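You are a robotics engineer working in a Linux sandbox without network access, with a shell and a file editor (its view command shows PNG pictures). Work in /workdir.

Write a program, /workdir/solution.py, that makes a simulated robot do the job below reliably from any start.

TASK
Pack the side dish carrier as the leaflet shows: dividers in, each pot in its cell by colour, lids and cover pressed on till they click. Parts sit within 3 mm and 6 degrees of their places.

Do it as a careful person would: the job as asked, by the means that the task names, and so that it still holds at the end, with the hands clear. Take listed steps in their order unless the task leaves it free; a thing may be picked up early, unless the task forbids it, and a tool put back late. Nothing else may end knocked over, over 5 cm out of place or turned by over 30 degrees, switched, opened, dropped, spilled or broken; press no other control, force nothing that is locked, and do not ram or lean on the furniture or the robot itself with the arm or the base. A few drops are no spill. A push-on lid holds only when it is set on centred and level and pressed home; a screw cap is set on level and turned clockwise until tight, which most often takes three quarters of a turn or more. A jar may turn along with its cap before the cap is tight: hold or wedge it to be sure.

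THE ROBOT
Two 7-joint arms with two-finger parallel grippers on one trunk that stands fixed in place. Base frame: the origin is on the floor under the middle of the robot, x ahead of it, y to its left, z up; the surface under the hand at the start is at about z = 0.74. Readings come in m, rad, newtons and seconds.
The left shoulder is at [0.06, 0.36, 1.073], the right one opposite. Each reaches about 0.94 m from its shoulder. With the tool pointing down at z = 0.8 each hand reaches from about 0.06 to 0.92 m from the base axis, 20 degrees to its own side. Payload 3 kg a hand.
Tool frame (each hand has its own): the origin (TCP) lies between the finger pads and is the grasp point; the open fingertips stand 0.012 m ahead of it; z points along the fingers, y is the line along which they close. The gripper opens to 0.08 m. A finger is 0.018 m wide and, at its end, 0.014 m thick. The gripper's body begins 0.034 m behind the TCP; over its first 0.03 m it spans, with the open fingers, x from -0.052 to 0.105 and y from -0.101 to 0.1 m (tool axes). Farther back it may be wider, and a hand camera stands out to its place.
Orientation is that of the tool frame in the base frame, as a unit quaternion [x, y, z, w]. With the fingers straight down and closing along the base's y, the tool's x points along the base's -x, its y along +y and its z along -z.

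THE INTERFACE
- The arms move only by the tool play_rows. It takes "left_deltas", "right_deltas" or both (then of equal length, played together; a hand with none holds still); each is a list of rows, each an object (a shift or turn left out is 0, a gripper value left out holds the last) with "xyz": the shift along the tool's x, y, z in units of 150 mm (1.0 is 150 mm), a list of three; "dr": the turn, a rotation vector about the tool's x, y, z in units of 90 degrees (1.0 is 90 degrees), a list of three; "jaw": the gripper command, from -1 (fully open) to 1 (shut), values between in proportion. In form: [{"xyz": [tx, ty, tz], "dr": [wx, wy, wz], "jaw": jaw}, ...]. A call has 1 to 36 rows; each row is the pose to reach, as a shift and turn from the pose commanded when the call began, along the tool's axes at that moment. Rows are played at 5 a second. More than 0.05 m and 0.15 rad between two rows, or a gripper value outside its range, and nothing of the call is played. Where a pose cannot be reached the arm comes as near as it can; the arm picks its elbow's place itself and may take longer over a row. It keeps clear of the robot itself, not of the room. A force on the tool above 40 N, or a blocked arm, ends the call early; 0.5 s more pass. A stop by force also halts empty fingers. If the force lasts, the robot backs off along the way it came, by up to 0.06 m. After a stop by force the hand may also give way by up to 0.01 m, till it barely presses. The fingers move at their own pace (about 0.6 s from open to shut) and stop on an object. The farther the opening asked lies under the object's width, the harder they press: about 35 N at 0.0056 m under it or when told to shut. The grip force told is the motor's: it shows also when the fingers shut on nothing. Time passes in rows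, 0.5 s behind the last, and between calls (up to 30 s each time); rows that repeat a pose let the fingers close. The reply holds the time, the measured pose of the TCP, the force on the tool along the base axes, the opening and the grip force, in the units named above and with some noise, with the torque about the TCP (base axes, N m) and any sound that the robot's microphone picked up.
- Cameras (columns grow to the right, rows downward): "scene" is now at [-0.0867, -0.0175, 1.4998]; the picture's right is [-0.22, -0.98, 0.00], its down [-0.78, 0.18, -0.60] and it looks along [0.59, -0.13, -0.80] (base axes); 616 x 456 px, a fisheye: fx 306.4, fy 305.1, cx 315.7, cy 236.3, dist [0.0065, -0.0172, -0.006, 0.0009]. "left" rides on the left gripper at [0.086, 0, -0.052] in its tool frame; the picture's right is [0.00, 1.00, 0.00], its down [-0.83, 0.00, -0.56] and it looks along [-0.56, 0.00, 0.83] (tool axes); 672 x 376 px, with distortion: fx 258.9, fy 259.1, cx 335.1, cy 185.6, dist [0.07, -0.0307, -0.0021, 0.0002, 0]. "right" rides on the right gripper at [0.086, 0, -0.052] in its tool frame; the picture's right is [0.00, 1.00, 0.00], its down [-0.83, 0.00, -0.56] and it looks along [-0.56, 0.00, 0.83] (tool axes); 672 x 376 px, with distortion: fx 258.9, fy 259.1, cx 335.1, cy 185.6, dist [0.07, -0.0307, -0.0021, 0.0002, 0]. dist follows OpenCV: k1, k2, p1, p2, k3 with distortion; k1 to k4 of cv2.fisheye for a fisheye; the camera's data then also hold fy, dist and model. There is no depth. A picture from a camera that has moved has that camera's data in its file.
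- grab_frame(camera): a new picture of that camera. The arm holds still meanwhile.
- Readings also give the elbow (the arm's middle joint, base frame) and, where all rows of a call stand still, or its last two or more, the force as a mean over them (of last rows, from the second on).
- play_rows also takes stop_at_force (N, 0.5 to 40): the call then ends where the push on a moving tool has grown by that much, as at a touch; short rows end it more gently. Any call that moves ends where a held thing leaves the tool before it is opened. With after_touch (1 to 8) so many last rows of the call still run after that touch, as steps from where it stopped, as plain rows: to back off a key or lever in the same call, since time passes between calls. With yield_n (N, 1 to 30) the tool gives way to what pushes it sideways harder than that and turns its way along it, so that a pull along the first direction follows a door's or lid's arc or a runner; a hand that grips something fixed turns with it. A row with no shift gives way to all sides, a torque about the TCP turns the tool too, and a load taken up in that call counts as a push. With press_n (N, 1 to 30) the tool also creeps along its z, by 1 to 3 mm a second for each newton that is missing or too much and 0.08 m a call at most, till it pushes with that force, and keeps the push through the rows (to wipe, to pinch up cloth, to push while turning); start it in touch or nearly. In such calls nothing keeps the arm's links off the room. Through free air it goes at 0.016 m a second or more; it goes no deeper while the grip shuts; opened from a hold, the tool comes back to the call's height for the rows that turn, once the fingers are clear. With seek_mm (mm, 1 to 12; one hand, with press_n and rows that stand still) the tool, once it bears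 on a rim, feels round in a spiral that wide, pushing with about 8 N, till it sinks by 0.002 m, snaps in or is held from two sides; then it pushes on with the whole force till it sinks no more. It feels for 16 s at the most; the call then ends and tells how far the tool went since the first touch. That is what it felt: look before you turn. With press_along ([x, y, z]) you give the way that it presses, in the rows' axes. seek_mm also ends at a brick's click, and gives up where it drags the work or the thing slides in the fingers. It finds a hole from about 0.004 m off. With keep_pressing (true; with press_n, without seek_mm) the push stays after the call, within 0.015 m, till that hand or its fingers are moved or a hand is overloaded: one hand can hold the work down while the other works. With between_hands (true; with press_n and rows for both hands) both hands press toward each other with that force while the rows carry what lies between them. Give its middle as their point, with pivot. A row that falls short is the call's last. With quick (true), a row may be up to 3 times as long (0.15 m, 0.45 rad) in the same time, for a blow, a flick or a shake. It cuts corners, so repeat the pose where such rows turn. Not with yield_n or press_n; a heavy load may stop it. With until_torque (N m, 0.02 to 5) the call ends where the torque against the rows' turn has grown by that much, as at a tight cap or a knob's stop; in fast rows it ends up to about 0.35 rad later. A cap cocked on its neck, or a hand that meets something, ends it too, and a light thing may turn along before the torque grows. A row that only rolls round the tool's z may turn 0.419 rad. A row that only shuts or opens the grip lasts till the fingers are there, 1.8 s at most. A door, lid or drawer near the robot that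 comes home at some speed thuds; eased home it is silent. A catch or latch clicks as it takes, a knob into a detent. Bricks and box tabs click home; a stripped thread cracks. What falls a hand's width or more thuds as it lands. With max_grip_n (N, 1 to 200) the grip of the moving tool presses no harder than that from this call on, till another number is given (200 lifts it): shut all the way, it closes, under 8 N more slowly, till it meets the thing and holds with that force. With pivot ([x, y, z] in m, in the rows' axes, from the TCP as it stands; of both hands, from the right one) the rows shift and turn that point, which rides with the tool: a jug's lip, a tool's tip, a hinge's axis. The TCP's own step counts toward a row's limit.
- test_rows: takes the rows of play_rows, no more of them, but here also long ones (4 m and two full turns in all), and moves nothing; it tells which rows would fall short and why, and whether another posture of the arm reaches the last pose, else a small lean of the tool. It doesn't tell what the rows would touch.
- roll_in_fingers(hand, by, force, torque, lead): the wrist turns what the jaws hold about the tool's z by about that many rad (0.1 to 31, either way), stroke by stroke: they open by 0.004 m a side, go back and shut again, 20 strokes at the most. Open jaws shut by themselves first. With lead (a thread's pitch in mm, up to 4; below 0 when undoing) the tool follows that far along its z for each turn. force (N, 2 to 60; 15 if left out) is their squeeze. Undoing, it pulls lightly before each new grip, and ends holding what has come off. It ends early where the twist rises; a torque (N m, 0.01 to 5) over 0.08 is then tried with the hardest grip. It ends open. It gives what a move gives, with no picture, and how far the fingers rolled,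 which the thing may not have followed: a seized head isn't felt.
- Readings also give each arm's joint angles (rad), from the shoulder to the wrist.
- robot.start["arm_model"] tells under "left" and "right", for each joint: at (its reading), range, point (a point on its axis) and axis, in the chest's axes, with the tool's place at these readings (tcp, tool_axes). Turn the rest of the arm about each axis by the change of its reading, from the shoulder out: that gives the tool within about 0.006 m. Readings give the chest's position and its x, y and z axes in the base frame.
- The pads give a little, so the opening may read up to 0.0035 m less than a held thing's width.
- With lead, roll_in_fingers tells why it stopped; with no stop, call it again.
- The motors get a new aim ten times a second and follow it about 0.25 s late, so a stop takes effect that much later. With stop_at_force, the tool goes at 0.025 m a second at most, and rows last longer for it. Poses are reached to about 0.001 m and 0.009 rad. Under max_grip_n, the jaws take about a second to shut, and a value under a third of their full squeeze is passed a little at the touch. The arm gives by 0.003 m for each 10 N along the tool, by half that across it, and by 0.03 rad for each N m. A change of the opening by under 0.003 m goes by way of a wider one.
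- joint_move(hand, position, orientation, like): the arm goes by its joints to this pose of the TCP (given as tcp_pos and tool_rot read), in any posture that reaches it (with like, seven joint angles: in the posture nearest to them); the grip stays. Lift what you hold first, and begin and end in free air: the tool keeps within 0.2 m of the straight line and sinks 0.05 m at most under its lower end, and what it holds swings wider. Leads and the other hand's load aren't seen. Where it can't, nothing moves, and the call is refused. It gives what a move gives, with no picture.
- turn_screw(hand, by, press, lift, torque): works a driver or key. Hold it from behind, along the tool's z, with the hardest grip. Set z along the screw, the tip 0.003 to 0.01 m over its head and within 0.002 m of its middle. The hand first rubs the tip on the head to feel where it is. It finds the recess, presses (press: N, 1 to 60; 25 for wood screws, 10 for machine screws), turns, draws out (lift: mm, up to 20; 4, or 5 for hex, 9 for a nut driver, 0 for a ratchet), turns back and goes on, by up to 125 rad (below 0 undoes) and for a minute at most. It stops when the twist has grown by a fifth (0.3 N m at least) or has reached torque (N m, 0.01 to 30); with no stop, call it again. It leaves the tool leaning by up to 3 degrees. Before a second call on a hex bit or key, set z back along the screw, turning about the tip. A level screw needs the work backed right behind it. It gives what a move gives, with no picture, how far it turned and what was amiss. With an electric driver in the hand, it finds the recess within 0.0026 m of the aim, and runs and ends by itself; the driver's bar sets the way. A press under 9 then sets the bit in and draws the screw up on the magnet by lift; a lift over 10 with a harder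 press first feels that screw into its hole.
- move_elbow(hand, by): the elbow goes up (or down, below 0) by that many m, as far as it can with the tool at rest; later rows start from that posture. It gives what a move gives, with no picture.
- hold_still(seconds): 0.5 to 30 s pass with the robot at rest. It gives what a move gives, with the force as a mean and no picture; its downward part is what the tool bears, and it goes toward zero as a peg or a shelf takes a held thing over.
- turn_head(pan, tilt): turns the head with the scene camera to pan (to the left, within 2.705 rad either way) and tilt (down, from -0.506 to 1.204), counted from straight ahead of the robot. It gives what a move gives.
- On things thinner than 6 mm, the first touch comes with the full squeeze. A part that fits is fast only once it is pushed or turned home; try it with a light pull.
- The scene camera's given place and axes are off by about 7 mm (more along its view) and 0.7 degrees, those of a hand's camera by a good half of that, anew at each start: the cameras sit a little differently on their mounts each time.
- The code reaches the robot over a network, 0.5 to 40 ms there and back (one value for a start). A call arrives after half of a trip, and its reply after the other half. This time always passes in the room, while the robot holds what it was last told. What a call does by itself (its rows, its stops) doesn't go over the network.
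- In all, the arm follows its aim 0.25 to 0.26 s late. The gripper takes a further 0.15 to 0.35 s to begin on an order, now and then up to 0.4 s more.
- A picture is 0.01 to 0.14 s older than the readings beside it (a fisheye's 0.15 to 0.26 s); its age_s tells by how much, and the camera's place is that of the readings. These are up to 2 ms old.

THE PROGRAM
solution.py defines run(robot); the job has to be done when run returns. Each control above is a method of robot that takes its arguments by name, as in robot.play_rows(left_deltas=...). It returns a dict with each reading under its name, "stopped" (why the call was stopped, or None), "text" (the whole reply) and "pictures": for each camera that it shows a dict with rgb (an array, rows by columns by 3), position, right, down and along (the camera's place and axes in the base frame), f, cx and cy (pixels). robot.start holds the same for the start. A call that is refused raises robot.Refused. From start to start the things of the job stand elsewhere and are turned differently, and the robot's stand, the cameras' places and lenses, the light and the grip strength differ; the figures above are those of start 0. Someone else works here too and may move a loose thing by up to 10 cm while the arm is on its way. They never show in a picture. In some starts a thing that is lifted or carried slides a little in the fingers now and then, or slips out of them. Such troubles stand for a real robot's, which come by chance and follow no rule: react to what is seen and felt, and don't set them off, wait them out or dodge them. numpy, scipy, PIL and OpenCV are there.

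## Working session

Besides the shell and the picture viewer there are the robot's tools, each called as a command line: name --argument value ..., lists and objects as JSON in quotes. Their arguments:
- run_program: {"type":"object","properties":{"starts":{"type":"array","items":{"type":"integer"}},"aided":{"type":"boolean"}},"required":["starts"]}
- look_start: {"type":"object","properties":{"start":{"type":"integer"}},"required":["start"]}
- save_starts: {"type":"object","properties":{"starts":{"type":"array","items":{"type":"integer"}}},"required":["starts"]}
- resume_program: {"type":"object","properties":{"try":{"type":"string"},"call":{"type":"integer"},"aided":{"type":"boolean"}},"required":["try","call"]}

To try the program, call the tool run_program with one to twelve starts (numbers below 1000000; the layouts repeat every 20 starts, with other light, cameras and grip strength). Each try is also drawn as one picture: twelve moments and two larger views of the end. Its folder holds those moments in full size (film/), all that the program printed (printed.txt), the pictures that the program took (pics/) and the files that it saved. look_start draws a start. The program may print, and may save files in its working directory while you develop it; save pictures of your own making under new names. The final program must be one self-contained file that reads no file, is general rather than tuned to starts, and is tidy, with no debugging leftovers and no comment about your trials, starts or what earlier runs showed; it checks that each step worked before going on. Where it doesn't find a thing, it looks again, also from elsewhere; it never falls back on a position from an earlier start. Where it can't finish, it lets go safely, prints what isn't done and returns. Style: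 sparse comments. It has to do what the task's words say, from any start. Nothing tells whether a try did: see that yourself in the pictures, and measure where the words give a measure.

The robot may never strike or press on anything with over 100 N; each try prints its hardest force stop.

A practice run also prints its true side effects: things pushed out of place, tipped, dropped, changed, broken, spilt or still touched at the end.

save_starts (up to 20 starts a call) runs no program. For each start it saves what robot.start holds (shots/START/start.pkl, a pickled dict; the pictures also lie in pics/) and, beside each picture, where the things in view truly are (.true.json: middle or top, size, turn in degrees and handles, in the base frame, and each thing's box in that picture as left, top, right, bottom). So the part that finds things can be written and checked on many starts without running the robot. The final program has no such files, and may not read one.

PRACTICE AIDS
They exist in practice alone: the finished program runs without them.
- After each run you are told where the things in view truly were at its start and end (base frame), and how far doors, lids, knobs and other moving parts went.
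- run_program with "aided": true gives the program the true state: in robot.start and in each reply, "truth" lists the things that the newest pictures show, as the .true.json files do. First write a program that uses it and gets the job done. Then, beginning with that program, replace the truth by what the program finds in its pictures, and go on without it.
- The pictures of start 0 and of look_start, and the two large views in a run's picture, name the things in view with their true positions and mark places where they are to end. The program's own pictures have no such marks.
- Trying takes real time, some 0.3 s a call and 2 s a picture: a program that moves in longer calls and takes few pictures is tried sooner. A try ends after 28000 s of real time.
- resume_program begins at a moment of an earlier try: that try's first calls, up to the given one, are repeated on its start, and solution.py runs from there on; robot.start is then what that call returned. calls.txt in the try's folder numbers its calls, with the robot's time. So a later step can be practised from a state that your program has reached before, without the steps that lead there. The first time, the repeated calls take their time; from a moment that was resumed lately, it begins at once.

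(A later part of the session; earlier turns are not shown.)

```bash
cd /workdir && wc -l src/*.py dev/hooks.py && cat src/00_head.py src/10_view.py src/20_things.py
```

```text
  102 src/00_head.py
   98 src/10_view.py
  357 src/20_things.py
  157 src/25_fit.py
  142 src/30_arm.py
  164 src/40_bench.py
  300 src/50_pack.py
   91 dev/hooks.py
 1411 total
"""Packs the side dish carrier: dividers, pots by colour, lids, cover. Units: m, rad, N."""
from collections import namedtuple

import cv2
import numpy as np
from scipy.spatial.transform import Rotation

TABLE = 0.74
UP = np.array([0.0, 0.0, 1.0])
FINGERS_DOWN = np.diag([-1.0, 1.0, -1.0])
RANDOM = np.random.default_rng(0)


# ---------------------------------------------------------------- geometry

def turn(vector):
    return Rotation.from_rotvec(vector).as_matrix()


def turn_vector(matrix):
    return Rotation.from_matrix(matrix).as_rotvec()


def dot(a, b):
    return np.einsum("...i,...i", a, b)


def length(vector):
    return np.sqrt(dot(vector, vector))


def beyond(a, b):
    """Signed distance from a right-angled corner, given those from its two faces."""
    return np.hypot(np.maximum(a, 0), np.maximum(b, 0)) + np.minimum(np.maximum(a, b), 0)


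def unit(vector):
    return vector / (length(vector)[..., None] + 1e-12)


def wrap(angle, period=2 * np.pi):
    return (angle + period / 2) % period - period / 2


def grid(*axes):
    return np.stack(np.meshgrid(*axes, indexing="ij"), -1).reshape(-1, len(axes))


def spokes(angles):
    return np.stack([np.cos(angles), np.sin(angles), np.zeros_like(angles)], -1)


def ring(radius, height, count=16):
    return radius * spokes(np.arange(count) * 2 * np.pi / count) + height * UP


class Pose:
    def __init__(self, p=(0, 0, 0), R=np.eye(3)):
        self.p, self.R = np.array(p, float), np.array(R, float)

    def __matmul__(self, other):
        if isinstance(other, Pose):
            return Pose(self @ other.p, self.R @ other.R)
        return np.asarray(other) @ self.R.T + self.p

    def inverse(self):
        return Pose(-self.p @ self.R, self.R.T)

    def shifted(self, by):
        return Pose(self.p + by, self.R)

    def at_height(self, z):
        return Pose([self.p[0], self.p[1], z], self.R)

    def backed(self, by):
        return self.shifted(-by * self.R[:, 2])

    def nudged(self, step):
        return self @ Pose(step[:3], turn(step[3:]))

    @property
    def yaw(self):
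        return np.arctan2(-self.R[0, 1], self.R[1, 1])

    @property
    def tilt(self):
        return np.arccos(np.clip(self.R[2, 2], -1, 1))


def spin(yaw):
    return Pose(R=turn(yaw * UP))


def upright(p, yaw=0.0):
    return Pose(p, turn(yaw * UP))


def tool_pose(p, yaw=0.0, lean=0.0):
    """Fingers down; a positive lean points them away from the hand camera's side."""
    return Pose(p, turn(yaw * UP) @ turn([0, -lean, 0]) @ FINGERS_DOWN)



# ---------------------------------------------------------------- pictures

LENS = Pose([0.0863, 0, -0.052], turn([0, -0.5969, 0]) @ turn(np.pi / 2 * UP))
FINGERTIP = grid([-0.011, 0.011], [-0.001, 0.017], [-0.012, 0.014])
FINGER = np.vstack([grid([-0.011, 0.011], [0, 0.018], [-0.004]), grid([-0.015, 0.015], [0, 0.045], [-0.04])])
PALM = grid([-0.03, 0.03], [-0.104, 0.104], [-0.035, -0.13])
WRIST = grid([-0.05, 0.05], [-0.05, 0.05], [-0.1, -0.25])
CAMERA_BODY = grid([0, 0.11], [-0.023, 0.023], [-0.034, -0.1])


def camera_pose(picture):
    axes = np.transpose([picture["right"], picture["down"], picture["along"]])
    return Pose(picture["position"], turn(turn_vector(axes)))


def opponent_colours(rgb):
    """Warmth, redness beyond that of the table's wood, and brightness, freed of the colour cast."""
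    pixels = rgb[::3, ::3].reshape(-1, 3).astype(float)
    pixels = pixels[(pixels.min(1) > 30) & (pixels.max(1) < 245)]
    cast = np.ones(3)
    for tolerance in (0.16, 0.08, 0.05):
        grey = pixels[(np.ptp(pixels / cast, axis=1) < tolerance * pixels.max(1)) & (pixels.min(1) > 70)]
        if len(grey) > 50:
            cast = np.median(grey / grey.mean(1, keepdims=True), 0)
    r, g, b = (pixels / cast).T
    wood = (r - b > 0.2 * r) & (r - b < 0.55 * r) & (r > g) & (g > b)
    hue = np.median((r - g)[wood] / (g - b)[wood]) if wood.sum() > 50 else 0.75
    r, g, b = cv2.split(cv2.GaussianBlur(rgb / cast, (0, 0), 0.6))
    return np.dstack([r - b, r - g - np.clip(hue, 0.6, 0.9) * (g - b), g]).astype(np.float32)


def tints(colours):
    """Relative warmth, relative redness and log brightness."""
    warmth, redness, green = np.moveaxis(colours, -1, 0)
    level = np.maximum(green, 0) + np.maximum(warmth, 0) / 2 + 10
    return np.stack([warmth / level, redness / level, 0.35 * np.log(level)], -1)


class Camera:
    """What is learnt about one camera: the offset of its readings and how it sits on its mount."""

    def __init__(self, picture, tool):
        given, nominal = camera_pose(picture), tool @ LENS
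        self.shift, self.twist = nominal.p - given.p, nominal.R @ given.R.T
        self.mount = Pose()

    def nudge(self, step):
        self.mount = self.mount.nudged(step)


class View:
    def __init__(self, picture, camera):
        self.picture, self.camera = picture, camera
        given = camera_pose(picture)
        self.nominal = Pose(given.p + camera.shift, camera.twist @ given.R)
        self.colours = opponent_colours(picture["rgb"])
        self.clear = np.pad(np.ones(np.subtract(self.colours.shape[:2], 8), np.uint8), 4)

    @property
    def pose(self):
        return self.nominal @ self.camera.mount

    def project(self, points):
        local = self.pose.inverse() @ points
        depth = np.maximum(local[..., 2], length(local[..., :2]) / 8)
        x, y = local[..., 0] / depth, local[..., 1] / depth
        k1, k2, p1, p2, k3 = self.picture["dist"]
        r = np.minimum(x * x + y * y, 2.6)
        gain = 1 + r * (k1 + r * (k2 + r * k3)) + 2 * (p1 * y + p2 * x)
        return np.stack([self.picture["f"] * (x * gain + p2 * r) + self.picture["cx"],
                         self.picture["fy"] * (y * gain + p1 * r) + self.picture["cy"]], -1).astype(np.float32)

    def sample(self, points):
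        """The colours at a table of points, and which of them the picture shows."""
        blocks = np.array_split(self.project(points), len(points) // 30000 + 1)
        return (np.vstack([cv2.remap(self.colours, pixels, None, cv2.INTER_CUBIC) for pixels in blocks]),
                np.vstack([cv2.remap(self.clear, pixels, None, cv2.INTER_NEAREST) for pixels in blocks]) > 0)

    def shows(self, points):
        return self.sample(points[:, None])[1][:, 0]

    def tint(self, places, patch, percentile=50):
        return np.percentile(tints(self.sample(places[:, None] + patch)[0]), percentile, axis=1)

    def hide(self, corners):
        cv2.fillConvexPoly(self.clear, cv2.convexHull(self.project(corners).astype(np.int32)), 0)

    def hide_fingers(self, tool, opening):
        for side in (-1, 1):
            for corners in (FINGERTIP, FINGER):
                self.hide(tool @ ((corners + [0, opening / 2, 0]) * [1, side, 1]))

    def hide_hand(self, tool, opening):
        self.hide_fingers(tool, opening)
        for corners in (PALM, WRIST, CAMERA_BODY):
            self.hide(tool @ corners)


# ---------------------------------------------------------------- things

# How the opponent colours change outward across an edge.
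TO_WOOD, FROM_BROWN, FROM_DARK, FROM_WHITE, ANY_WAY = (1, 0, 0), (0, -2, 0), (0, 0, 0.6), (0.33, 0, -0.6), (0, 0, 0)
POT_CUES = {"red": (-0.1, -0.8, 0), "green": (0.3, 1, 0.1), "yellow": (-0.5, 0.5, 0.1),
            "black": (0.5, 0, 0.4), "white": (1.3, 0, -0.4), "blue": (1, 0, 0)}
WOOD_TINT = (0.42, 0, 1.7)
POT_TINTS = {"red": (0.88, 0.6, 1.5), "green": (0.2, -0.38, 1.5), "yellow": (0.64, -0.07, 1.72),
             "black": (0.24, 0.03, 1.3), "white": (0.2, 0, 1.75), "blue": (-0.25, 0.03, 1.45)}


def arc(radius, height, middle, half, count, cue, shown=1):
    out = spokes(middle[:, None] + np.reshape(half, (-1, 1)) * (2 * np.arange(count) + 1 - count) / count)
    return radius * out + height * UP, np.cross(UP, out), out, cue, np.reshape(shown, (-1, 1, 1))


def bar(start, end, outward, count, cue, shown=1):
    start, end, outward = (np.reshape(value, (-1, 1, 3)) for value in (start, end, outward))
    points = start + (end - start) * np.linspace(0.1, 0.9, count)[:, None]
    return points, end - start, outward, cue, np.reshape(shown, (-1, 1, 1))


def drum(eye, foot, low, rim, high, count, cue, rim_cue=None, shown=1):
    """The outline of a cylinder or cone, given by the radius and the height of its two ends."""
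    near = np.arctan2(eye[:, 1], eye[:, 0])
    radius = foot + (rim - foot) * (eye[:, 2] - low) / (high - low)
    half = np.arccos(np.clip(radius / (length(eye[:, :2]) + 1e-9), -1, 1))
    for *end, facing, end_cue in ((rim, high, eye[:, 2] > high, rim_cue or cue), (foot, low, eye[:, 2] < low, cue)):
        span = np.where(facing, np.pi - half, half)
        yield arc(*end, near + np.pi * facing, span, 2 * count, end_cue, shown & (span > 1))
    for out in (spokes(near + half), spokes(near - half)):
        yield bar(foot * out + low * UP, rim * out + high * UP, out, count // 2, cue, shown & (half > 1))


def sides(half_x, half_y, height):
    """The ends and the outward direction of each side of a level rectangle."""
    for out in spokes(np.arange(4) * np.pi / 2).round():
        half, along = np.array([half_x, half_y, 0]), np.cross(UP, out)
        yield (out - along) * half + height * UP, (out + along) * half + height * UP, out


class Thing:
    """Has its origin under its middle, and rests on the table or rides with a holder."""

    solids = []  # half length, half width, corner radius, bottom, top
    symmetry = np.pi  # 0 if round
    rest = 0.0
    grip_height = 0.0
    search_step = 0.005
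    sure = 0.85  # share of the outline that leaves no doubt

    def __init__(self, name):
        self.name, self.holder, self.local = name, None, Pose()
        self.found, self.missed, self.fallen = False, False, False

    @property
    def pose(self):
        return self.holder.pose @ self.local if self.holder else self.local

    @pose.setter
    def pose(self, pose):
        self.local = self.holder.pose.inverse() @ pose if self.holder else pose

    @property
    def radius(self):
        return self.solids[0][0]

    @property
    def grip(self):
        return Pose(self.grip_height * UP)

    @property
    def level_slack(self):
        return np.array([0.01, 0.01, 0, 0, 0, 0.1 * bool(self.symmetry)])

    @property
    def search_yaws(self):
        return np.arange(0, self.symmetry + 1e-6, 1.2 * self.search_step / self.radius)

    @property
    def footprint(self):
        if not self.symmetry:
            return ring(self.radius, 0)
        return grid(np.linspace(-1, 1, 11), np.linspace(-1, 1, 7), [0]) * self.solids[0][:3]

    @property
    def middle(self):
        return self.solids[0][4] / 2 * UP

    @property
    def hull(self):
        return np.vstack([self.footprint * [x / self.radius, y / self.solids[0][1], 0] + z * UP
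                          for x, y, _, *heights in self.solids for z in heights])

    def nudge(self, step):
        self.local = (self.local @ self.grip).nudged(step) @ self.grip.inverse()

    def ride_with(self, holder):
        self.holder, self.pose = holder, self.pose

    def rides_with(self, other):
        return self.holder is other or isinstance(self.holder, Thing) and self.holder.rides_with(other)

    def turned_like(self, pose):
        """Its own pose, given in the turn closest to that pose among those that look the same."""
        yaw = (pose.inverse() @ self.pose).yaw
        return self.pose @ spin((wrap(yaw, self.symmetry) if self.symmetry else 0) - yaw)

    def offset_from(self, pose):
        """How far its farthest point is from where it would be in that pose."""
        return length(self.turned_like(pose) @ self.footprint - pose @ self.footprint).max()

    def distance(self, points):
        x, y, z = np.moveaxis(self.pose.inverse() @ points, -1, 0)
        nearest = np.inf
        for half_x, half_y, corner, bottom, top in self.solids:
            level = beyond(abs(x) - half_x + corner, abs(y) - half_y + corner) - corner
            nearest = np.minimum(nearest, beyond(level, np.maximum(bottom - z, z - top)))
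        return nearest

    def clearance(self, points):
        return self.distance(points).min()

    def outline(self, eye, count):
        """Edge points as seen from each eye, with their normals, their cues and whether they show."""
        edges = [np.broadcast_arrays(*edge, eye[:, None]) for edge in self.edges(eye, count)]
        points, along, outward, cues, shown, eyes = (np.concatenate(column, 1) for column in zip(*edges))
        normals = unit(np.cross(along, points - eyes))
        return points, normals * np.sign(dot(normals, outward))[..., None], cues, shown[..., 0] > 0

    def colour_fits(self, view, places):
        return np.ones(len(places), bool)

    def looks_right(self, views, place):
        return True


class Table(Thing):
    solids = [(2, 2, 0, 0, TABLE)]


class Lane(Thing):
    """The room that an arm needs between its shoulder and a place."""

    def __init__(self, shoulder, place):
        super().__init__("lane")
        way = (place - shoulder)[:2]
        self.solids = [(length(way) / 2 + 0.13, 0.13, 0.13, -1, 1)]
        self.pose = upright((shoulder + place) / 2, np.arctan2(way[1], way[0]))


class Leaflet(Thing):
    solids = [(0.213, 0.03, 0, 0, 0.305)]
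    search_step, sure = 0.014, 0.75
    search_yaws = np.linspace(-0.6, 0.6, 17) - np.pi / 2
    slope = turn([-0.46, 0, 0])

    def distance(self, points):
        return super().distance(self.pose @ (self.pose.inverse() @ points @ self.slope - [0, 0.03, 0]))

    def edges(self, eye, count):
        corner, up = np.array([self.radius, 0, 0]), self.slope @ UP
        yield bar(-corner, corner, -up, 3 * count, TO_WOOD)
        for end in (-corner, corner):
            yield bar(end, end + 0.1 * up, end, count, TO_WOOD)

    def colour_fits(self, view, places):
        return view.tint(places, ring(0.025, 0), 20)[:, 0] < 0.1


class Pan(Thing):
    solids = [(0.1085, 0.0745, 0, 0, 0.016), (0.103, 0.069, 0, 0, 0.026)]
    search_step = 0.01
    floor, pitch = 0.004, 0.068

    def clearance(self, points):
        x, y, z = (self.pose.inverse() @ points).T
        inside = np.min([0.1 - abs(x), 0.066 - abs(y), z - self.floor], 0)
        return np.maximum(self.distance(points), inside).min()

    def edges(self, eye, count):
        for flange, rim in zip(sides(0.1083, 0.0744, 0.0159), sides(0.103, 0.069, 0.0259)):
            over_flange, over_rim = eye - flange[0], eye - rim[0]
            wider = over_flange @ rim[2] * over_rim[:, 2] < over_rim @ rim[2] * over_flange[:, 2]
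            start, end, out = np.where(wider[:, None, None], flange, rim).swapaxes(0, 1)
            underside = np.outer(over_flange @ rim[2] > 0, 0.002 * UP)
            yield bar(start - underside, end - underside, out, 2 * count, TO_WOOD)


# The tool's pose in the part's frame; sway is how the shutting fingers move the part.
# A makeshift grasp only serves to pick up a part that has fallen.
Grasp = namedtuple("Grasp", "cost pose width opening makeshift sway", defaults=(False, Pose()))


class Part(Thing):
    """A thing that is to end on a seat in the pan."""

    width, opening, release, squeeze = 0.0, 0.0, 0.0, 30
    depth = 0.0  # from free air down to the seat
    tolerance, seat_slack = 0.003, [0.01, 0.01, 0, 0, 0, 0]
    leans = (0, -0.2, 0.2, -0.4)
    pick_spins = seat_spins = (0, np.pi)
    clicks, needs_watching = False, False

    def __init__(self, name, seat):
        super().__init__(name)
        self.seat, self.attempts, self.clicked, self.done = seat, 0, False, False

    def grasps(self):
        for lean in self.leans:
            pose = tool_pose((self.grip_height + 0.006 * abs(lean)) * UP, 0, lean)
            yield Grasp(5 * abs(lean), pose, self.width, self.opening)
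            yield Grasp(5 * abs(lean) + 2, pose, self.width, self.release)
        if self.fallen:
            yield from self.makeshift_grasps()

    def makeshift_grasps(self):
        """Across a round part's waist; the closer to its top the hand comes from, the better."""
        width = 2 * self.radius
        for lean, back, room in grid(np.arange(-3.1, 3.1, 0.155), [0.003, 0.01, 0.02], [0.008, 0.02]):
            cost = 10 + 8 * abs(lean + 0.25) + 300 * back - 50 * room
            if not self.symmetry and back < 0.012 + self.radius * abs(np.sin(lean)) / 2 + self.middle[2] / 2:
                yield Grasp(cost, tool_pose(1.3 * self.middle, 0, lean).backed(back), width, width + room, True)


class Divider(Part):
    rest, grip_height, search_step, sure = 0.005, 0.032, 0.0025, 0.7
    width, opening, release, depth = 0.003, 0.013, 0.012, 0.04
    seat_slack, needs_watching = [0, 0.005, 0.002, 0, 0.02, 0.04], True
    height = 0.034

    def __init__(self, name, seat, half_length, notches):
        super().__init__(name, seat)
        self.solids, self.notches = [(half_length, 0.0015, 0, 0, self.height)], notches

    def edges(self, eye, count):
        top = self.height * UP
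        for start, end, out in sides(self.radius - 0.0002, 0.0015, 0):
            facing, along = (eye - end) @ out > 0, np.cross(UP, out)
            yield bar(end, end + top, out + along, count, FROM_BROWN, facing != ((eye - end) @ along > 0))
            if out[1]:
                yield bar(start + top, end + top, out + UP, count, FROM_BROWN, facing != (eye[:, 2] > self.height))
                yield bar(start, end, out - UP, count, FROM_BROWN, facing != (eye[:, 2] < 0))

    def has_tint(self, tint):
        return (tint[..., 1] > 0.09) & (tint[..., 1] < 0.4) & (tint[..., 0] < 0.75)

    def colour_fits(self, view, places):
        return self.has_tint(view.tint(places, [0.026 * UP]))

    def right_way_up(self, views):
        """How plainly the notches show where they should be."""
        places = (grid(*self.notches)[:, None] + grid(np.linspace(-0.006, 0.006, 13), [0], [0]))
        return sum(np.ptp(view.sample(self.pose @ places)[0][..., 1], axis=1).mean() for view in views)

    def grasps(self):
        """Beside the leaflet, the hand finds room by rolling, or by gripping higher or off the middle."""
        shifts = [0, -0.018, 0.018, -0.055, 0.055]
        for roll, shift, rise, lean in grid([0, -0.08, 0.08, -0.16, 0.16], shifts, [0, 0.004], [0, -0.25]):
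            cost = 12 * abs(roll) + 40 * abs(shift) + 200 * rise + 8 * abs(lean)
            pose = Pose([shift, 0, self.grip_height + rise], turn([roll, 0, 0])) @ tool_pose([0, 0, 0], 0, lean)
            yield Grasp(cost, pose, self.width, self.opening, sway=Pose(0.004 * UP, turn([roll, 0, 0])).backed(0.004))
        if self.fallen:
            for side, shift, lean, room in grid([-1, 1], [0.04, self.radius - 0.012], [0, -0.3, 0.3], [0.008, 0.018]):
                pose = Pose(self.middle + [shift, 0, 0], turn([side * np.pi / 2, 0, 0])) @ tool_pose([0, 0, 0], np.pi, lean)
                yield Grasp(10 + 20 * shift + 9 * abs(lean) - 100 * room, pose.backed(0.013 + 0.01 * abs(lean)),
                            self.height, self.height + room, True)


class Pot(Part):
    solids = [(0.026, 0.026, 0.026, 0, 0.046)]
    symmetry, grip_height, sure = 0, 0.0475, 0.75
    width, opening, release, squeeze, depth = 0.052, 0.08, 0.06, 20, 0.04
    pick_spins = np.arange(24) * np.pi / 12
    seat_spins = grid(np.arange(4) * np.pi / 2, [0.6, np.pi / 4, 0.97]).sum(1)

    def __init__(self, colour, seat):
        super().__init__(f"{colour} pot", seat)
        self.colour = colour

    def edges(self, eye, count):
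        cue = ANY_WAY if self.holder or self.fallen else POT_CUES[self.colour]
        if self.colour != "black" or not isinstance(self.holder, Pan):  # its wall mirrors the steel
            yield from drum(eye, 0.0229, 0.001, 0.0258, 0.0458, count, cue)
        yield arc(0.0241, 0.0458, 0 * eye[:, 0], np.pi, 3 * count, (0, 0, 1.4), unit(eye - 0.046 * UP)[:, 2] > 0.25)

    def has_tint(self, tint, rivals=(WOOD_TINT,)):
        nearest = length(tint[..., None, :] - [*POT_TINTS.values(), *rivals]).argmin(-1)
        return nearest == list(POT_TINTS).index(self.colour)

    def colour_votes(self, view, places):
        """For each place 1 if a pot there has this wall colour, -1 if not, 0 if its wall does not show."""
        eye = view.pose.p - places
        wall = 0.025 * spokes(np.arctan2(eye[:, 1:2], eye[:, :1]) + np.linspace(-0.8, 0.8, 7)) + 0.032 * UP
        shown = (length(eye[:, :2]) > 0.35 * eye[:, 2]) & view.shows(places + wall[:, 3])
        return np.where(self.has_tint(view.tint(places, wall), ()), 1, -1) * shown

    def colour_fits(self, view, places):
        return self.colour_votes(view, places) > 0

    def looks_right(self, views, place):
        return sum(self.colour_votes(view, place[None])[0] for view in views) > 0


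class Lid(Part):
    solids = [(0.029, 0.029, 0.029, 0, 0.009), (0.008, 0.008, 0.008, 0, 0.023)]
    symmetry, grip_height = 0, 0.0235
    width, opening, release, depth = 0.016, 0.045, 0.03, 0.016
    pick_spins = seat_spins = np.arange(24) * np.pi / 12
    clicks, tolerance = True, 0.002
    on_pot = Pose(0.0395 * UP)

    def __init__(self, pot):
        super().__init__(f"lid of the {pot.name}", pot.seat @ self.on_pot)
        self.pot = pot

    def edges(self, eye, count):
        near = np.arctan2(eye[:, 1], eye[:, 0])
        if self.fallen:
            above = eye[:, 2] > 0.0045
            yield arc(0.0291, 0.0091, near, np.where(above, np.pi, 1.2), 3 * count, ANY_WAY)
            yield arc(0.0291, 0.0002, near, np.where(above, 1.2, np.pi), 3 * count, ANY_WAY)
            yield from drum(eye, 0.008, 0.009, 0.008, 0.0225, count // 2, ANY_WAY, shown=above)
        elif isinstance(self.holder, Arm):  # shaded by the hand
            yield arc(0.0291, 0.0091, near, np.pi, 4 * count, ANY_WAY)
            yield arc(0.0291, 0.0002, near, 1.2, 2 * count, ANY_WAY)
        else:
            yield arc(0.0291, 0.0091, near, np.pi, 4 * count, FROM_WHITE)

    def has_tint(self, tint):
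        return (length(tint[..., :2]) < 0.13) & (tint[..., 2] > 1.45)

    def colour_fits(self, view, places):
        return self.has_tint(view.tint(places, ring(0.017, 0.009, 8)))


class Cover(Part):
    solids = [(0.108, 0.074, 0, 0, 0.057), (0.04, 0.007, 0, 0, 0.084)]
    grip_height, search_step = 0.076, 0.006
    width, opening, release, squeeze, depth = 0.015, 0.045, 0.04, 60, 0.06
    seat_slack = [0.005, 0.005, 0.002, 0.02, 0.02, 0.05]
    leans = (0, -0.2, 0.2)
    clicks, needs_watching = True, True

    def edges(self, eye, count):
        for start, end, out in sides(0.10755, 0.0737, 0.05705):
            yield bar(start, end, out, 2 * count, TO_WOOD, (eye - end) @ out < 0)
        for start, end, out in sides(0.0393, 0.0066, 0.0824):
            yield bar(start, end, out, count, FROM_DARK, (eye - end) @ out < 0)

    def has_tint(self, tint):
        return length(tint[..., :2]) < 0.2

    def colour_fits(self, view, places):
        return view.tint(places, ring(0.002, 0.08, 3))[:, 2] < 1.55
```

```bash
cd /workdir && cat src/25_fit.py src/30_arm.py
```

```text
# ---------------------------------------------------------------- matching outlines

def hidden(points, eye, things):
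    rays = points[:, None] + (eye - points)[:, None] * np.linspace(0.1, 0.9, 40)[:, None] ** 2
    blocked = np.zeros(len(points), bool)
    for thing in things:
        if thing.distance(rays[::4, ::4]).min() < 0.03:
            blocked |= thing.distance(rays).min(1) < 0.001
    return blocked


def contrast(change, cues):
    return np.where(cues.any(-1), dot(change, cues), length(change * [1, 1, 0.6]))


class Match:
    """The edges that a view shows within some pixels of a thing's outline."""

    def __init__(self, view, thing, others, window):
        pose, eye = thing.pose, view.pose.p
        points, normals, cues, shown = (column[0] for column in thing.outline((pose.inverse() @ eye)[None], 12))
        points, normals, cues = pose @ points[shown], normals[shown] @ pose.R.T, cues[shown]
        pixel = length(points - eye)[:, None] / view.picture["f"]
        steps = np.arange(-window - 1.5, window + 1.51, 0.25)
        colours, clear = view.sample(points[:, None] + (normals * pixel)[:, None] * steps[:, None])
        slope, steps = contrast(colours[:, 8:] - colours[:, :-8], cues[:, None]), steps[5:-5]
        before, here, after = slope[:, :-2], slope[:, 1:-1], slope[:, 2:]
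        peaks = np.where((here > before) & (here >= after), here, 0)
        best = np.arange(len(points)), np.argmax(peaks / (1 + (steps / window) ** 2), 1)
        bend = np.minimum(before + after - 2 * here, -1e-6)[best]
        self.points, self.normals = points, normals / pixel
        self.usable = clear[:, 4:-4].all(1) & ~hidden(points, eye, [other for other in others if other is not thing])
        self.offsets = steps[best[1]] + 0.125 * np.clip((before - after)[best] / bend, -1, 1)
        self.weights = self.usable * np.clip(peaks[best] / 6 - 0.5, 0, 1)

    def hits(self, tolerance):
        return self.weights * (abs(self.offsets) < np.maximum(1.2, tolerance * length(self.normals)))

    def rates(self, frame):
        """Pixels by which each edge point moves for shifts along and turns about a frame's axes."""
        return np.hstack([self.normals @ frame.R, np.cross(self.points - frame.p, self.normals) @ frame.R])


def support(views, thing, others, needed=0.5, tolerance=0.0007):
    """The share of the outline that lies on edges; it counts less if too little of it is in sight."""
    matches = [Match(view, thing, others, round(tolerance * 3000)) for view in views]
    in_sight = sum(match.usable.mean() for match in matches)
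    return sum(match.hits(tolerance).mean() for match in matches) / max(in_sight, needed)


def fit(views, slacks, others, windows=(4, 2.5, 1.5, 1.5)):
    """Moves things or camera mounts within their slack till the outlines lie on the edges."""
    slack = np.concatenate(list(slacks.values()))
    used = np.zeros(len(slack))
    columns = {item: slice(6 * index, 6 * index + 6) for index, item in enumerate(slacks)}
    pairs = [(view, item) for view in views for item in slacks if isinstance(item, Thing)]
    for window in windows:
        rows = []
        for view, thing in pairs:
            match = Match(view, thing, others, window)
            rate = np.zeros((len(match.points), len(slack)))
            rate[:, columns[thing]] = match.rates(thing.pose @ thing.grip)
            if view.camera in columns:
                rate[:, columns[view.camera]] = -match.rates(view.pose)
            rows.append((rate * slack, match.offsets, match.weights))
        rates, offsets, weights = (np.concatenate(column) for column in zip(*rows))
        step = np.zeros(len(slack))
        for scale in window * np.array([1, 0.5, 0.3, 0.25, 0.25, 0.25]):
            weighted = rates.T * weights / (1 + ((offsets - rates @ step) / scale) ** 2)
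            step = np.linalg.solve(weighted @ rates + np.eye(len(slack)), weighted @ offsets - used)
        used += step
        for item in slacks:
            item.nudge((step * slack)[columns[item]])


def rough_scores(views, thing, places, axes, gap):
    """How well the colours change across the outline, for many poses at once."""
    total = seen = expected = 0
    for view in views:
        points, normals, cues, shown = thing.outline(((view.pose.p - places)[:, None] @ axes)[:, 0], 4)
        (inner, clear), (outer, also) = (view.sample((points + way * normals) @ axes.swapaxes(-1, -2) + places[:, None])
                                         for way in (-gap, gap))
        scores, usable = np.tanh(contrast(outer - inner, cues) / 20), shown & clear & also
        if thing.fallen:
            scores = (scores + 2 * thing.has_tint(tints(inner)) - thing.has_tint(tints(outer))) / 3
        total, seen, expected = total + (scores * usable).sum(1), seen + usable.sum(1), expected + shown.sum(1)
    return total / np.maximum(seen, 0.7 * expected / len(views) ** 0.5)


def hunt(views, thing, middles, axes, spread, gap, count=5):
    """A random search that scatters the best poses less and less; it starts from middles and axes of the thing."""
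    brood = max(1, 3000 // len(middles))
    for scale in [1, *(0.5 * 0.75 ** np.arange(8))]:
        steps = RANDOM.normal(size=(len(middles), brood, 6)) * scale * np.asarray(spread)
        steps[:, 0] = 0
        middles = (middles[:, None] + steps[..., :3] @ axes.swapaxes(1, 2)).reshape(-1, 3)
        axes = np.repeat(axes, brood, 0) @ turn(steps[..., 3:].reshape(-1, 3))
        scores = rough_scores(views, thing, middles - axes @ thing.middle, axes, 0.0012 + gap * scale ** 0.7)
        best = np.arange(len(scores)) if scale == 1 else scores.reshape(-1, brood).argmax(1) + np.arange(0, len(scores), brood)
        best = best[np.argsort(-scores[best])[:6 * count]]
        middles, axes, brood = middles[best], axes[best], 30
    return [Pose(middle, turned) @ Pose(-thing.middle) for middle, turned in zip(middles[:count], axes)]


def measure(views, thing, others, slack, reach=1.0, needed=0.5):
    """Support and pose of the best fit close to where the thing is thought to be."""
    score, pose = best_fit(views, thing, others, [thing.pose], slack, needed)
    if score < thing.sure:
        starts = hunt(views, thing, thing.pose @ thing.middle[None], thing.pose.R[None], np.multiply(slack, reach), 0.002)
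        score, pose = best_fit(views, thing, others, [thing.pose] + starts, slack, needed)
    return score, pose


def guesses(view, thing, places, turns, step, count):
    """The poses that fit best among all places and turns, no two of them close together."""
    found = []
    if len(places):
        scores = np.array([rough_scores([view], thing, places, axes, 0.7 * step) for axes in turns])
        while len(found) < count and scores.max() > 0.15:
            row, column = np.unravel_index(scores.argmax(), scores.shape)
            found.append(Pose(places[column], turns[row]))
            scores[:, length(places - places[column]) < 2.5 * step] = 0
    return found


def table_guesses(view, thing, others, middle, reach):
    """Likely poses on the free table around a place."""
    offsets = np.arange(-reach, reach, thing.search_step)
    places = grid(offsets, offsets, [0])
    places = places[length(places) < reach] + [middle[0], middle[1], TABLE + thing.rest]
    places = places[view.shows(places + thing.grip.p) & (length((places - view.pose.p)[:, :2]) < 0.5)]
    if len(places):
        places = places[thing.colour_fits(view, places)]
    places = places[is_free(places, thing, others)]
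    return guesses(view, thing, places, [turn(yaw * UP) for yaw in thing.search_yaws], thing.search_step, 4)


def is_free(places, thing, others):
    free = np.ones(len(places), bool)
    for other in others:
        if other is not thing and not other.rides_with(thing):
            free &= other.distance(places + 0.005 * UP) > 0.015
    return free


def best_fit(views, thing, others, starts, slack, needed=0.5):
    """Support and pose of the best fit from any of the starts; the thing itself stays as it was."""
    before, best = thing.local, (0.0, None)
    for thing.pose in starts:
        fit(views, {thing: slack}, others, (6, 4, 2.5, 1.5, 1.5))
        score = support(views, thing, others, needed)
        if score > best[0] + 0.02:
            best = score, thing.pose
    thing.local = before
    return best

# ---------------------------------------------------------------- arms

FINGER_SKIN = np.vstack([grid([-0.009, 0.009], [0, 0.014], [0.012]), [0, 0.017, 0], [0, 0.028, -0.025]])
HAND_SKIN = np.vstack([grid([-0.025, 0, 0.025], np.linspace(-0.085, 0.085, 9), [-0.036]),
                       grid([-0.02, 0.02], [-0.096, 0.096], [-0.041]),
                       grid([-0.025, 0.025], [-0.103, 0.103], [-0.065, -0.11]),
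                       grid([-0.05, 0.05, 0.08, 0.105], [-0.02, 0.02], [-0.034, -0.08]),
                       ring(0.09, -0.15, 8), ring(0.07, -0.28, 8)])


class Trouble(Exception):
    """A step went wrong in a way that another attempt may mend."""


class Lost(Exception):
    """The job cannot be finished."""


class Arm:
    def __init__(self, robot, name):
        self.robot, self.name, self.reply = robot, name, robot.start
        self.side = 1 if name == "left" else -1
        model = robot.start["arm_model"][name]
        chest = Pose(robot.start["chest position"], np.transpose(robot.start["chest axes"]))
        self.shoulder = chest @ model["point"][0]
        self.aim = Pose(self.read("tcp_pos"), turn(turn_vector(chest.R @ np.transpose(model["tool_axes"]))))
        self.doubt = np.array([0.2, 0.01])
        self.camera = Camera(robot.start["pictures"][name], self.aim)
        self.held, self.grasp, self.sounds, self.pressed = None, None, "", False

    def read(self, what):
        return np.array(self.reply[f"{self.name}_{what}"])

    @property
    def pose(self):
        return Pose(self.read("tcp_pos"), Rotation.from_quat(self.read("tool_rot")).as_matrix())

    @property
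    def opening(self):
        return float(self.read("gripper_width"))

    @property
    def grips(self):
        return max(0.7 * self.grasp.width - 0.002, 0.0014) < self.opening < self.grasp.width + 0.002

    def bearing(self, p):
        return np.arctan2(p[1] - self.shoulder[1], p[0] - self.shoulder[0])

    def unwrapped_yaw(self, pose):
        """The tool's yaw, counted so that it stays inside the last joint's range."""
        middle = self.bearing(pose.p) - self.side * np.pi / 4
        return middle + wrap(pose.yaw - middle)

    def strain(self, pose):
        """How awkward a tool pose is for this arm; infinite if it is out of reach."""
        along = pose.R[:, 2]
        flange = pose.p - 0.207 * along - self.shoulder
        outward = unit(flange - along * (flange @ along))
        stretch = length(flange - 0.088 * outward)
        roll = self.side * np.arctan2(-outward @ pose.R[:, 1], -outward @ pose.R[:, 0])
        roll = wrap(roll + np.pi / 4) - np.pi / 4
        if not (0.225 < stretch < 0.713 and -3.4 < roll < 1.8 and along[2] < -0.4):
            return np.inf
        return 0.15 * roll ** 2 + (max(0, stretch - 0.66) / 0.03) ** 2 + (max(0, 0.30 - stretch) / 0.04) ** 2

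    def rows(self, poses):
        steps = [self.aim.inverse() @ pose for pose in poses]
        return [{"xyz": (step.p / 0.15).tolist(), "dr": (turn_vector(step.R) / (np.pi / 2)).tolist()} for step in steps]

    def play(self, poses, opening=None, **options):
        """Plays the poses as rows and keeps track of the commanded pose, from which rows count."""
        rows = self.rows(poses)
        if opening is not None:
            rows[0]["jaw"] = float(np.clip(1 - opening / 0.04, -1, 1))
        self.reply = self.robot.play_rows(**{f"{self.name}_deltas": rows}, **options)
        self.sounds += str(self.reply.get("heard", ""))
        goal, tool = poses[-1], self.pose
        miss, twist = tool.p - goal.p, turn_vector(goal.R.T @ tool.R)
        arrived = not self.reply["stopped"] and not any("out of reach" in key for key in self.reply)
        self.doubt[0] += (length(goal.p - self.aim.p) / 0.2) ** 2
        if not arrived or self.pressed:
            self.doubt[0] = 1e6
        if length(twist) > 0.03 or "yield_n" in options:
            self.doubt[1] = 1e6
        self.pressed &= goal is self.aim
        # Running mean of the misses; a doubt of 1 is the scatter of a single arrival.
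        gain = self.doubt / (self.doubt + 1)
        self.aim = Pose(goal.p + gain[0] * miss, turn(turn_vector(goal.R @ turn(gain[1] * twist))))
        self.doubt = gain + [0.02, 0.002]
        return arrived

    def line(self, start, goal, step):
        """Rows along a straight line, eased at both ends."""
        swing = self.unwrapped_yaw(goal) - self.unwrapped_yaw(start)
        rest = turn_vector((turn(swing * UP) @ start.R).T @ goal.R)
        count = max(length(goal.p - start.p) / step, np.hypot(swing, length(rest)) / 0.14)
        pace = np.r_[0.4, np.ones(int(count)), 0.55, 0.1]
        return [Pose(start.p + s * (goal.p - start.p), turn(s * swing * UP) @ start.R @ turn(s * rest))
                for s in np.cumsum(pace) / pace.sum()]

    def move(self, *goals, step=0.045, opening=None):
        legs = [self.line(a, b, step) for a, b in zip((self.aim,) + goals, goals)]
        poses = sum(legs, [])
        while poses:
            arrived = self.play(poses[:21], opening)
            if self.held and not self.grips:
                raise Trouble(f"the {self.held.name} has left the fingers")
            if not arrived:
                raise Trouble(f"the {self.name} arm did not arrive ({self.reply['stopped'] or 'out of reach'})")
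            poses, opening = poses[21:], None

    def reaches(self, *goals):
        poses = sum((self.line(a, b, 0.045)[::-4][::-1] for a, b in zip((self.aim,) + goals, goals)), [])
        return "fall short" not in self.robot.test_rows(**{f"{self.name}_deltas": self.rows(poses)})["text"]

    def feel(self, goal, force):
        """Goes slowly toward the goal; tells whether it got there without a touch."""
        count = int(np.clip(length(goal.p - self.aim.p) / 0.004 + 1, 1, 36))
        way = [Pose(p, goal.R) for p in np.linspace(self.aim.p, goal.p, count + 1)[1:]]
        return self.play(way, stop_at_force=force)

    def press(self, force, rows=8, **options):
        self.pressed = True
        self.play([self.aim] * rows, press_n=force, press_along=(-UP @ self.aim.R).tolist(), **options)

    def jaws(self, opening, **options):
        self.play([self.aim] * 2, opening, **options)

    def look(self):
        view = View(self.robot.grab_frame(camera=self.name)["pictures"][self.name], self.camera)
        view.hide_fingers(self.pose, self.opening)
        return view

    def skin(self, pose, opening, loaded=True):
        """Points on the hand and the forearm, and on the fingers and what they hold, for a pose of the tool."""
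        forearm = np.linspace(pose @ (-0.25 * UP), self.shoulder + 0.2 * UP, 6)
        finger = FINGER_SKIN + [0, opening / 2, 0]
        tips = [finger, finger * [1, -1, 1]]
        if self.held and loaded:
            tips.append(self.held.local @ self.held.hull)
        return np.vstack([pose @ HAND_SKIN, forearm]), pose @ np.vstack(tips)
```

```bash
cd /workdir && cat src/40_bench.py
```

```text
# ---------------------------------------------------------------- finding things and getting about

SEARCH_SPOTS = [(0.55, -0.12), (0.5, 0.2), (0.55, -0.42), (0.36, -0.05), (0.7, 0.15), (0.7, -0.25), (0.38, 0.35)]
MOUNT_SLACK = [0.006] * 3 + [0.01] * 3


def viewpoint(target, distance, yaw, lean):
    pose = tool_pose(target, yaw, lean)
    return pose.shifted(-pose.R @ (LENS @ (distance * UP)))


class Bench:
    """Knows where things are, and moves the arms among them."""

    def __init__(self, robot, things):
        self.things, self.table = things, Table("table")
        self.arms = [Arm(robot, "right"), Arm(robot, "left")]
        self.busy = self.arms[0]

    @property
    def known(self):
        return [thing for thing in self.things if thing.found]

    def other(self, arm):
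        return self.arms[arm is self.arms[0]]

    def obstacles(self, arm, *left_out):
        return [thing for thing in [self.table] + self.known if thing not in left_out and not thing.rides_with(arm)]

    def effort(self, arm, pose, opening, obstacles, loaded=True):
        """The cost of a tool pose in strain and crowding; infinite if it cannot be taken."""
        cost = arm.strain(pose)
        if cost < np.inf:
            hand, tips = arm.skin(pose, opening, loaded)
            for thing in obstacles:
                gap = min(thing.clearance(hand), 3 * thing.clearance(tips))
                if gap < 0:
                    return np.inf
                cost += 12 * np.exp(-gap / 0.005)
        return cost

    def go(self, arm, goal, opening=None):
        """Moves to the goal, over whatever is in the way."""
        obstacles, start = self.obstacles(arm), arm.aim
        for height in np.arange(min(start.p[2], goal.p[2]), TABLE + 0.5, 0.008):
            first, last = (pose.at_height(max(height, pose.p[2])) for pose in (start, goal))
            swept = np.vstack([points for pose in arm.line(first, last, 0.015)
                               for width in {arm.opening, opening or arm.opening} for points in arm.skin(pose, width)])
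            if all(thing.clearance(swept) > 0.011 for thing in obstacles):
                break
        way = [high for high, low in ((first, start), (last, goal)) if high.p[2] > low.p[2]]
        arm.move(*way, goal, step=0.03 if arm.held else 0.045, opening=opening)

    def park(self, arm):
        rest = tool_pose([0.42, arm.side * 0.52, TABLE + 0.26], arm.side * 0.2)
        if length(arm.aim.p - rest.p) > 0.02:
            self.go(arm, rest)

    def use(self, arm):
        self.park(self.other(arm))
        self.busy = arm

    def vantage(self, arm, target, distance, yaw, lean, lanes=()):
        """The feasible viewpoint that is closest to the wanted one."""
        obstacles, best = self.obstacles(arm) + list(lanes), (np.inf, None)
        changes = grid(np.linspace(-3, 3, 31), np.linspace(-0.3, 0.6, 7), [1, 0.85, 1.15])
        costs = (changes - [0, 0, 1]) ** 2 @ [3, 12, 50]
        for index in np.argsort(costs):
            if costs[index] < best[0]:
                swing, tip, scale = changes[index]
                pose = viewpoint(target, distance * scale, yaw + swing, lean + tip)
                cost = costs[index] + self.effort(arm, pose, 0.08, obstacles)
                best = (cost, pose) if cost < best[0] else best
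        if best[1] is None:
            raise Trouble(f"the {arm.name} hand has no place to look from")
        return best[1]

    def look(self, arm, target, distance, yaw, lean):
        self.go(arm, self.vantage(arm, target, distance, yaw, lean), None if arm.held else 0.08)
        return arm.look()

    def search(self, thing, views, middle=(0.55, -0.08), reach=0.6, slack=0):
        """Searches the table in each view in turn, and judges the guesses by all of them."""
        best = (0.0, None)
        for view in views:
            for start in table_guesses(view, thing, self.known, middle, reach):
                score, pose = best_fit(views, thing, self.known, [start], thing.level_slack + slack, 0.65)
                if (score > best[0] + 0.02 and abs(pose.p[2] - TABLE) < 0.02 and thing.looks_right(views, pose.p)
                        and is_free(pose.p[None], thing, self.known)[0]):
                    best = score, pose.at_height(TABLE + thing.rest)
            if best[0] > thing.sure:
                break
        return best

    def detect(self, thing, views, *where, **options):
        score, pose = self.search(thing, views, *where, **options)
        if score > thing.sure - 0.2:
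            thing.pose, thing.found, thing.missed = pose, True, False
        return score > thing.sure - 0.2

    def detect_fallen(self, part, views, middle):
        """Searches for a part that may lie any way up, on the table or on other things."""
        part.fallen = True
        middles = RANDOM.uniform([-0.2, -0.2, 0], [0.2, 0.2, 0.09], (150000, 3)) + [*middle, TABLE]
        for view in views:
            colours, shown = view.sample(middles[:, None] + ring(0.8 * part.middle[2], 0, 3))
            middles = middles[(part.has_tint(tints(colours)) | ~shown).any(1)]
        middles = middles[sum(view.shows(middles) for view in views) > 1]
        for other in self.known:
            if other is not part and not isinstance(other, Pan):
                middles = middles[other.distance(middles) > 0.002]
        if not len(middles):
            return False
        axes = Rotation.random(20000, RANDOM).as_matrix()
        starts = hunt(views, part, RANDOM.choice(middles, len(axes)), axes, [0.015] * 3 + [0.6] * 3, 0.006, 10)
        flip = Pose(2 * part.middle, turn([np.pi, 0, 0]))
        starts += [start @ flip for start in starts]
        score, pose = best_fit(views, part, self.known, starts, [0.01] * 3 + [0.2] * 3, 1.2)
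        if score > part.sure - 0.1:
            part.pose, part.found, part.missed = pose, True, False
        return not part.missed

    def track(self, thing, views, dead_band=0.0, slack=None):
        score, pose = measure(views, thing, self.known, slack or thing.level_slack)
        if score < thing.sure and not thing.holder:
            elsewhere = self.search(thing, views, thing.pose.p, 0.13)
            score, pose = elsewhere if elsewhere[0] > score + 0.05 else (score, pose)
        if score < thing.sure - 0.25:
            self.miss(thing)
        if thing.offset_from(pose) > dead_band:
            thing.pose = pose

    def miss(self, thing, sign=None):
        thing.missed = True
        raise Trouble(sign or f"the {thing.name} is not where it was")

    def seems_gone(self, thing, views, share=0.4):
        matches = [Match(view, thing, self.known, 6) for view in views]
        in_sight = sum(match.usable.mean() for match in matches)
        return in_sight > 0.2 and sum(match.hits(0.0025).mean() for match in matches) < share * in_sight

    def notice_changes(self, view):
        for thing in self.known:
            if not thing.holder and length(thing.pose.p - view.pose.p) < 0.4 and self.seems_gone(thing, [view]):
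                score, pose = self.search(thing, [view], thing.pose.p, 0.13)
                if score > thing.sure:
                    thing.pose = pose

    def find(self, thing):
        """Looks where the thing was, then all over the table."""
        thing.ride_with(None)
        places = [(self.busy, thing.pose.p[:2])] * thing.found + [(self.arms[y > 0], (x, y)) for x, y in SEARCH_SPOTS]
        for arm, (x, y) in places:
            self.use(arm)
            views = [self.look(arm, [x, y, TABLE], 0.31, arm.bearing((x, y)) + arm.side * swing, -0.1)
                     for swing in (1.0, -0.5, -2.0)]
            thing.fallen = False
            if self.search(thing, views)[0] > thing.sure - 0.07 and self.detect(thing, views):
                return
            if isinstance(thing, Part) and thing.found and self.detect_fallen(thing, views, (x, y)):
                return
        raise Lost(f"the {thing.name} is nowhere to be seen")
```

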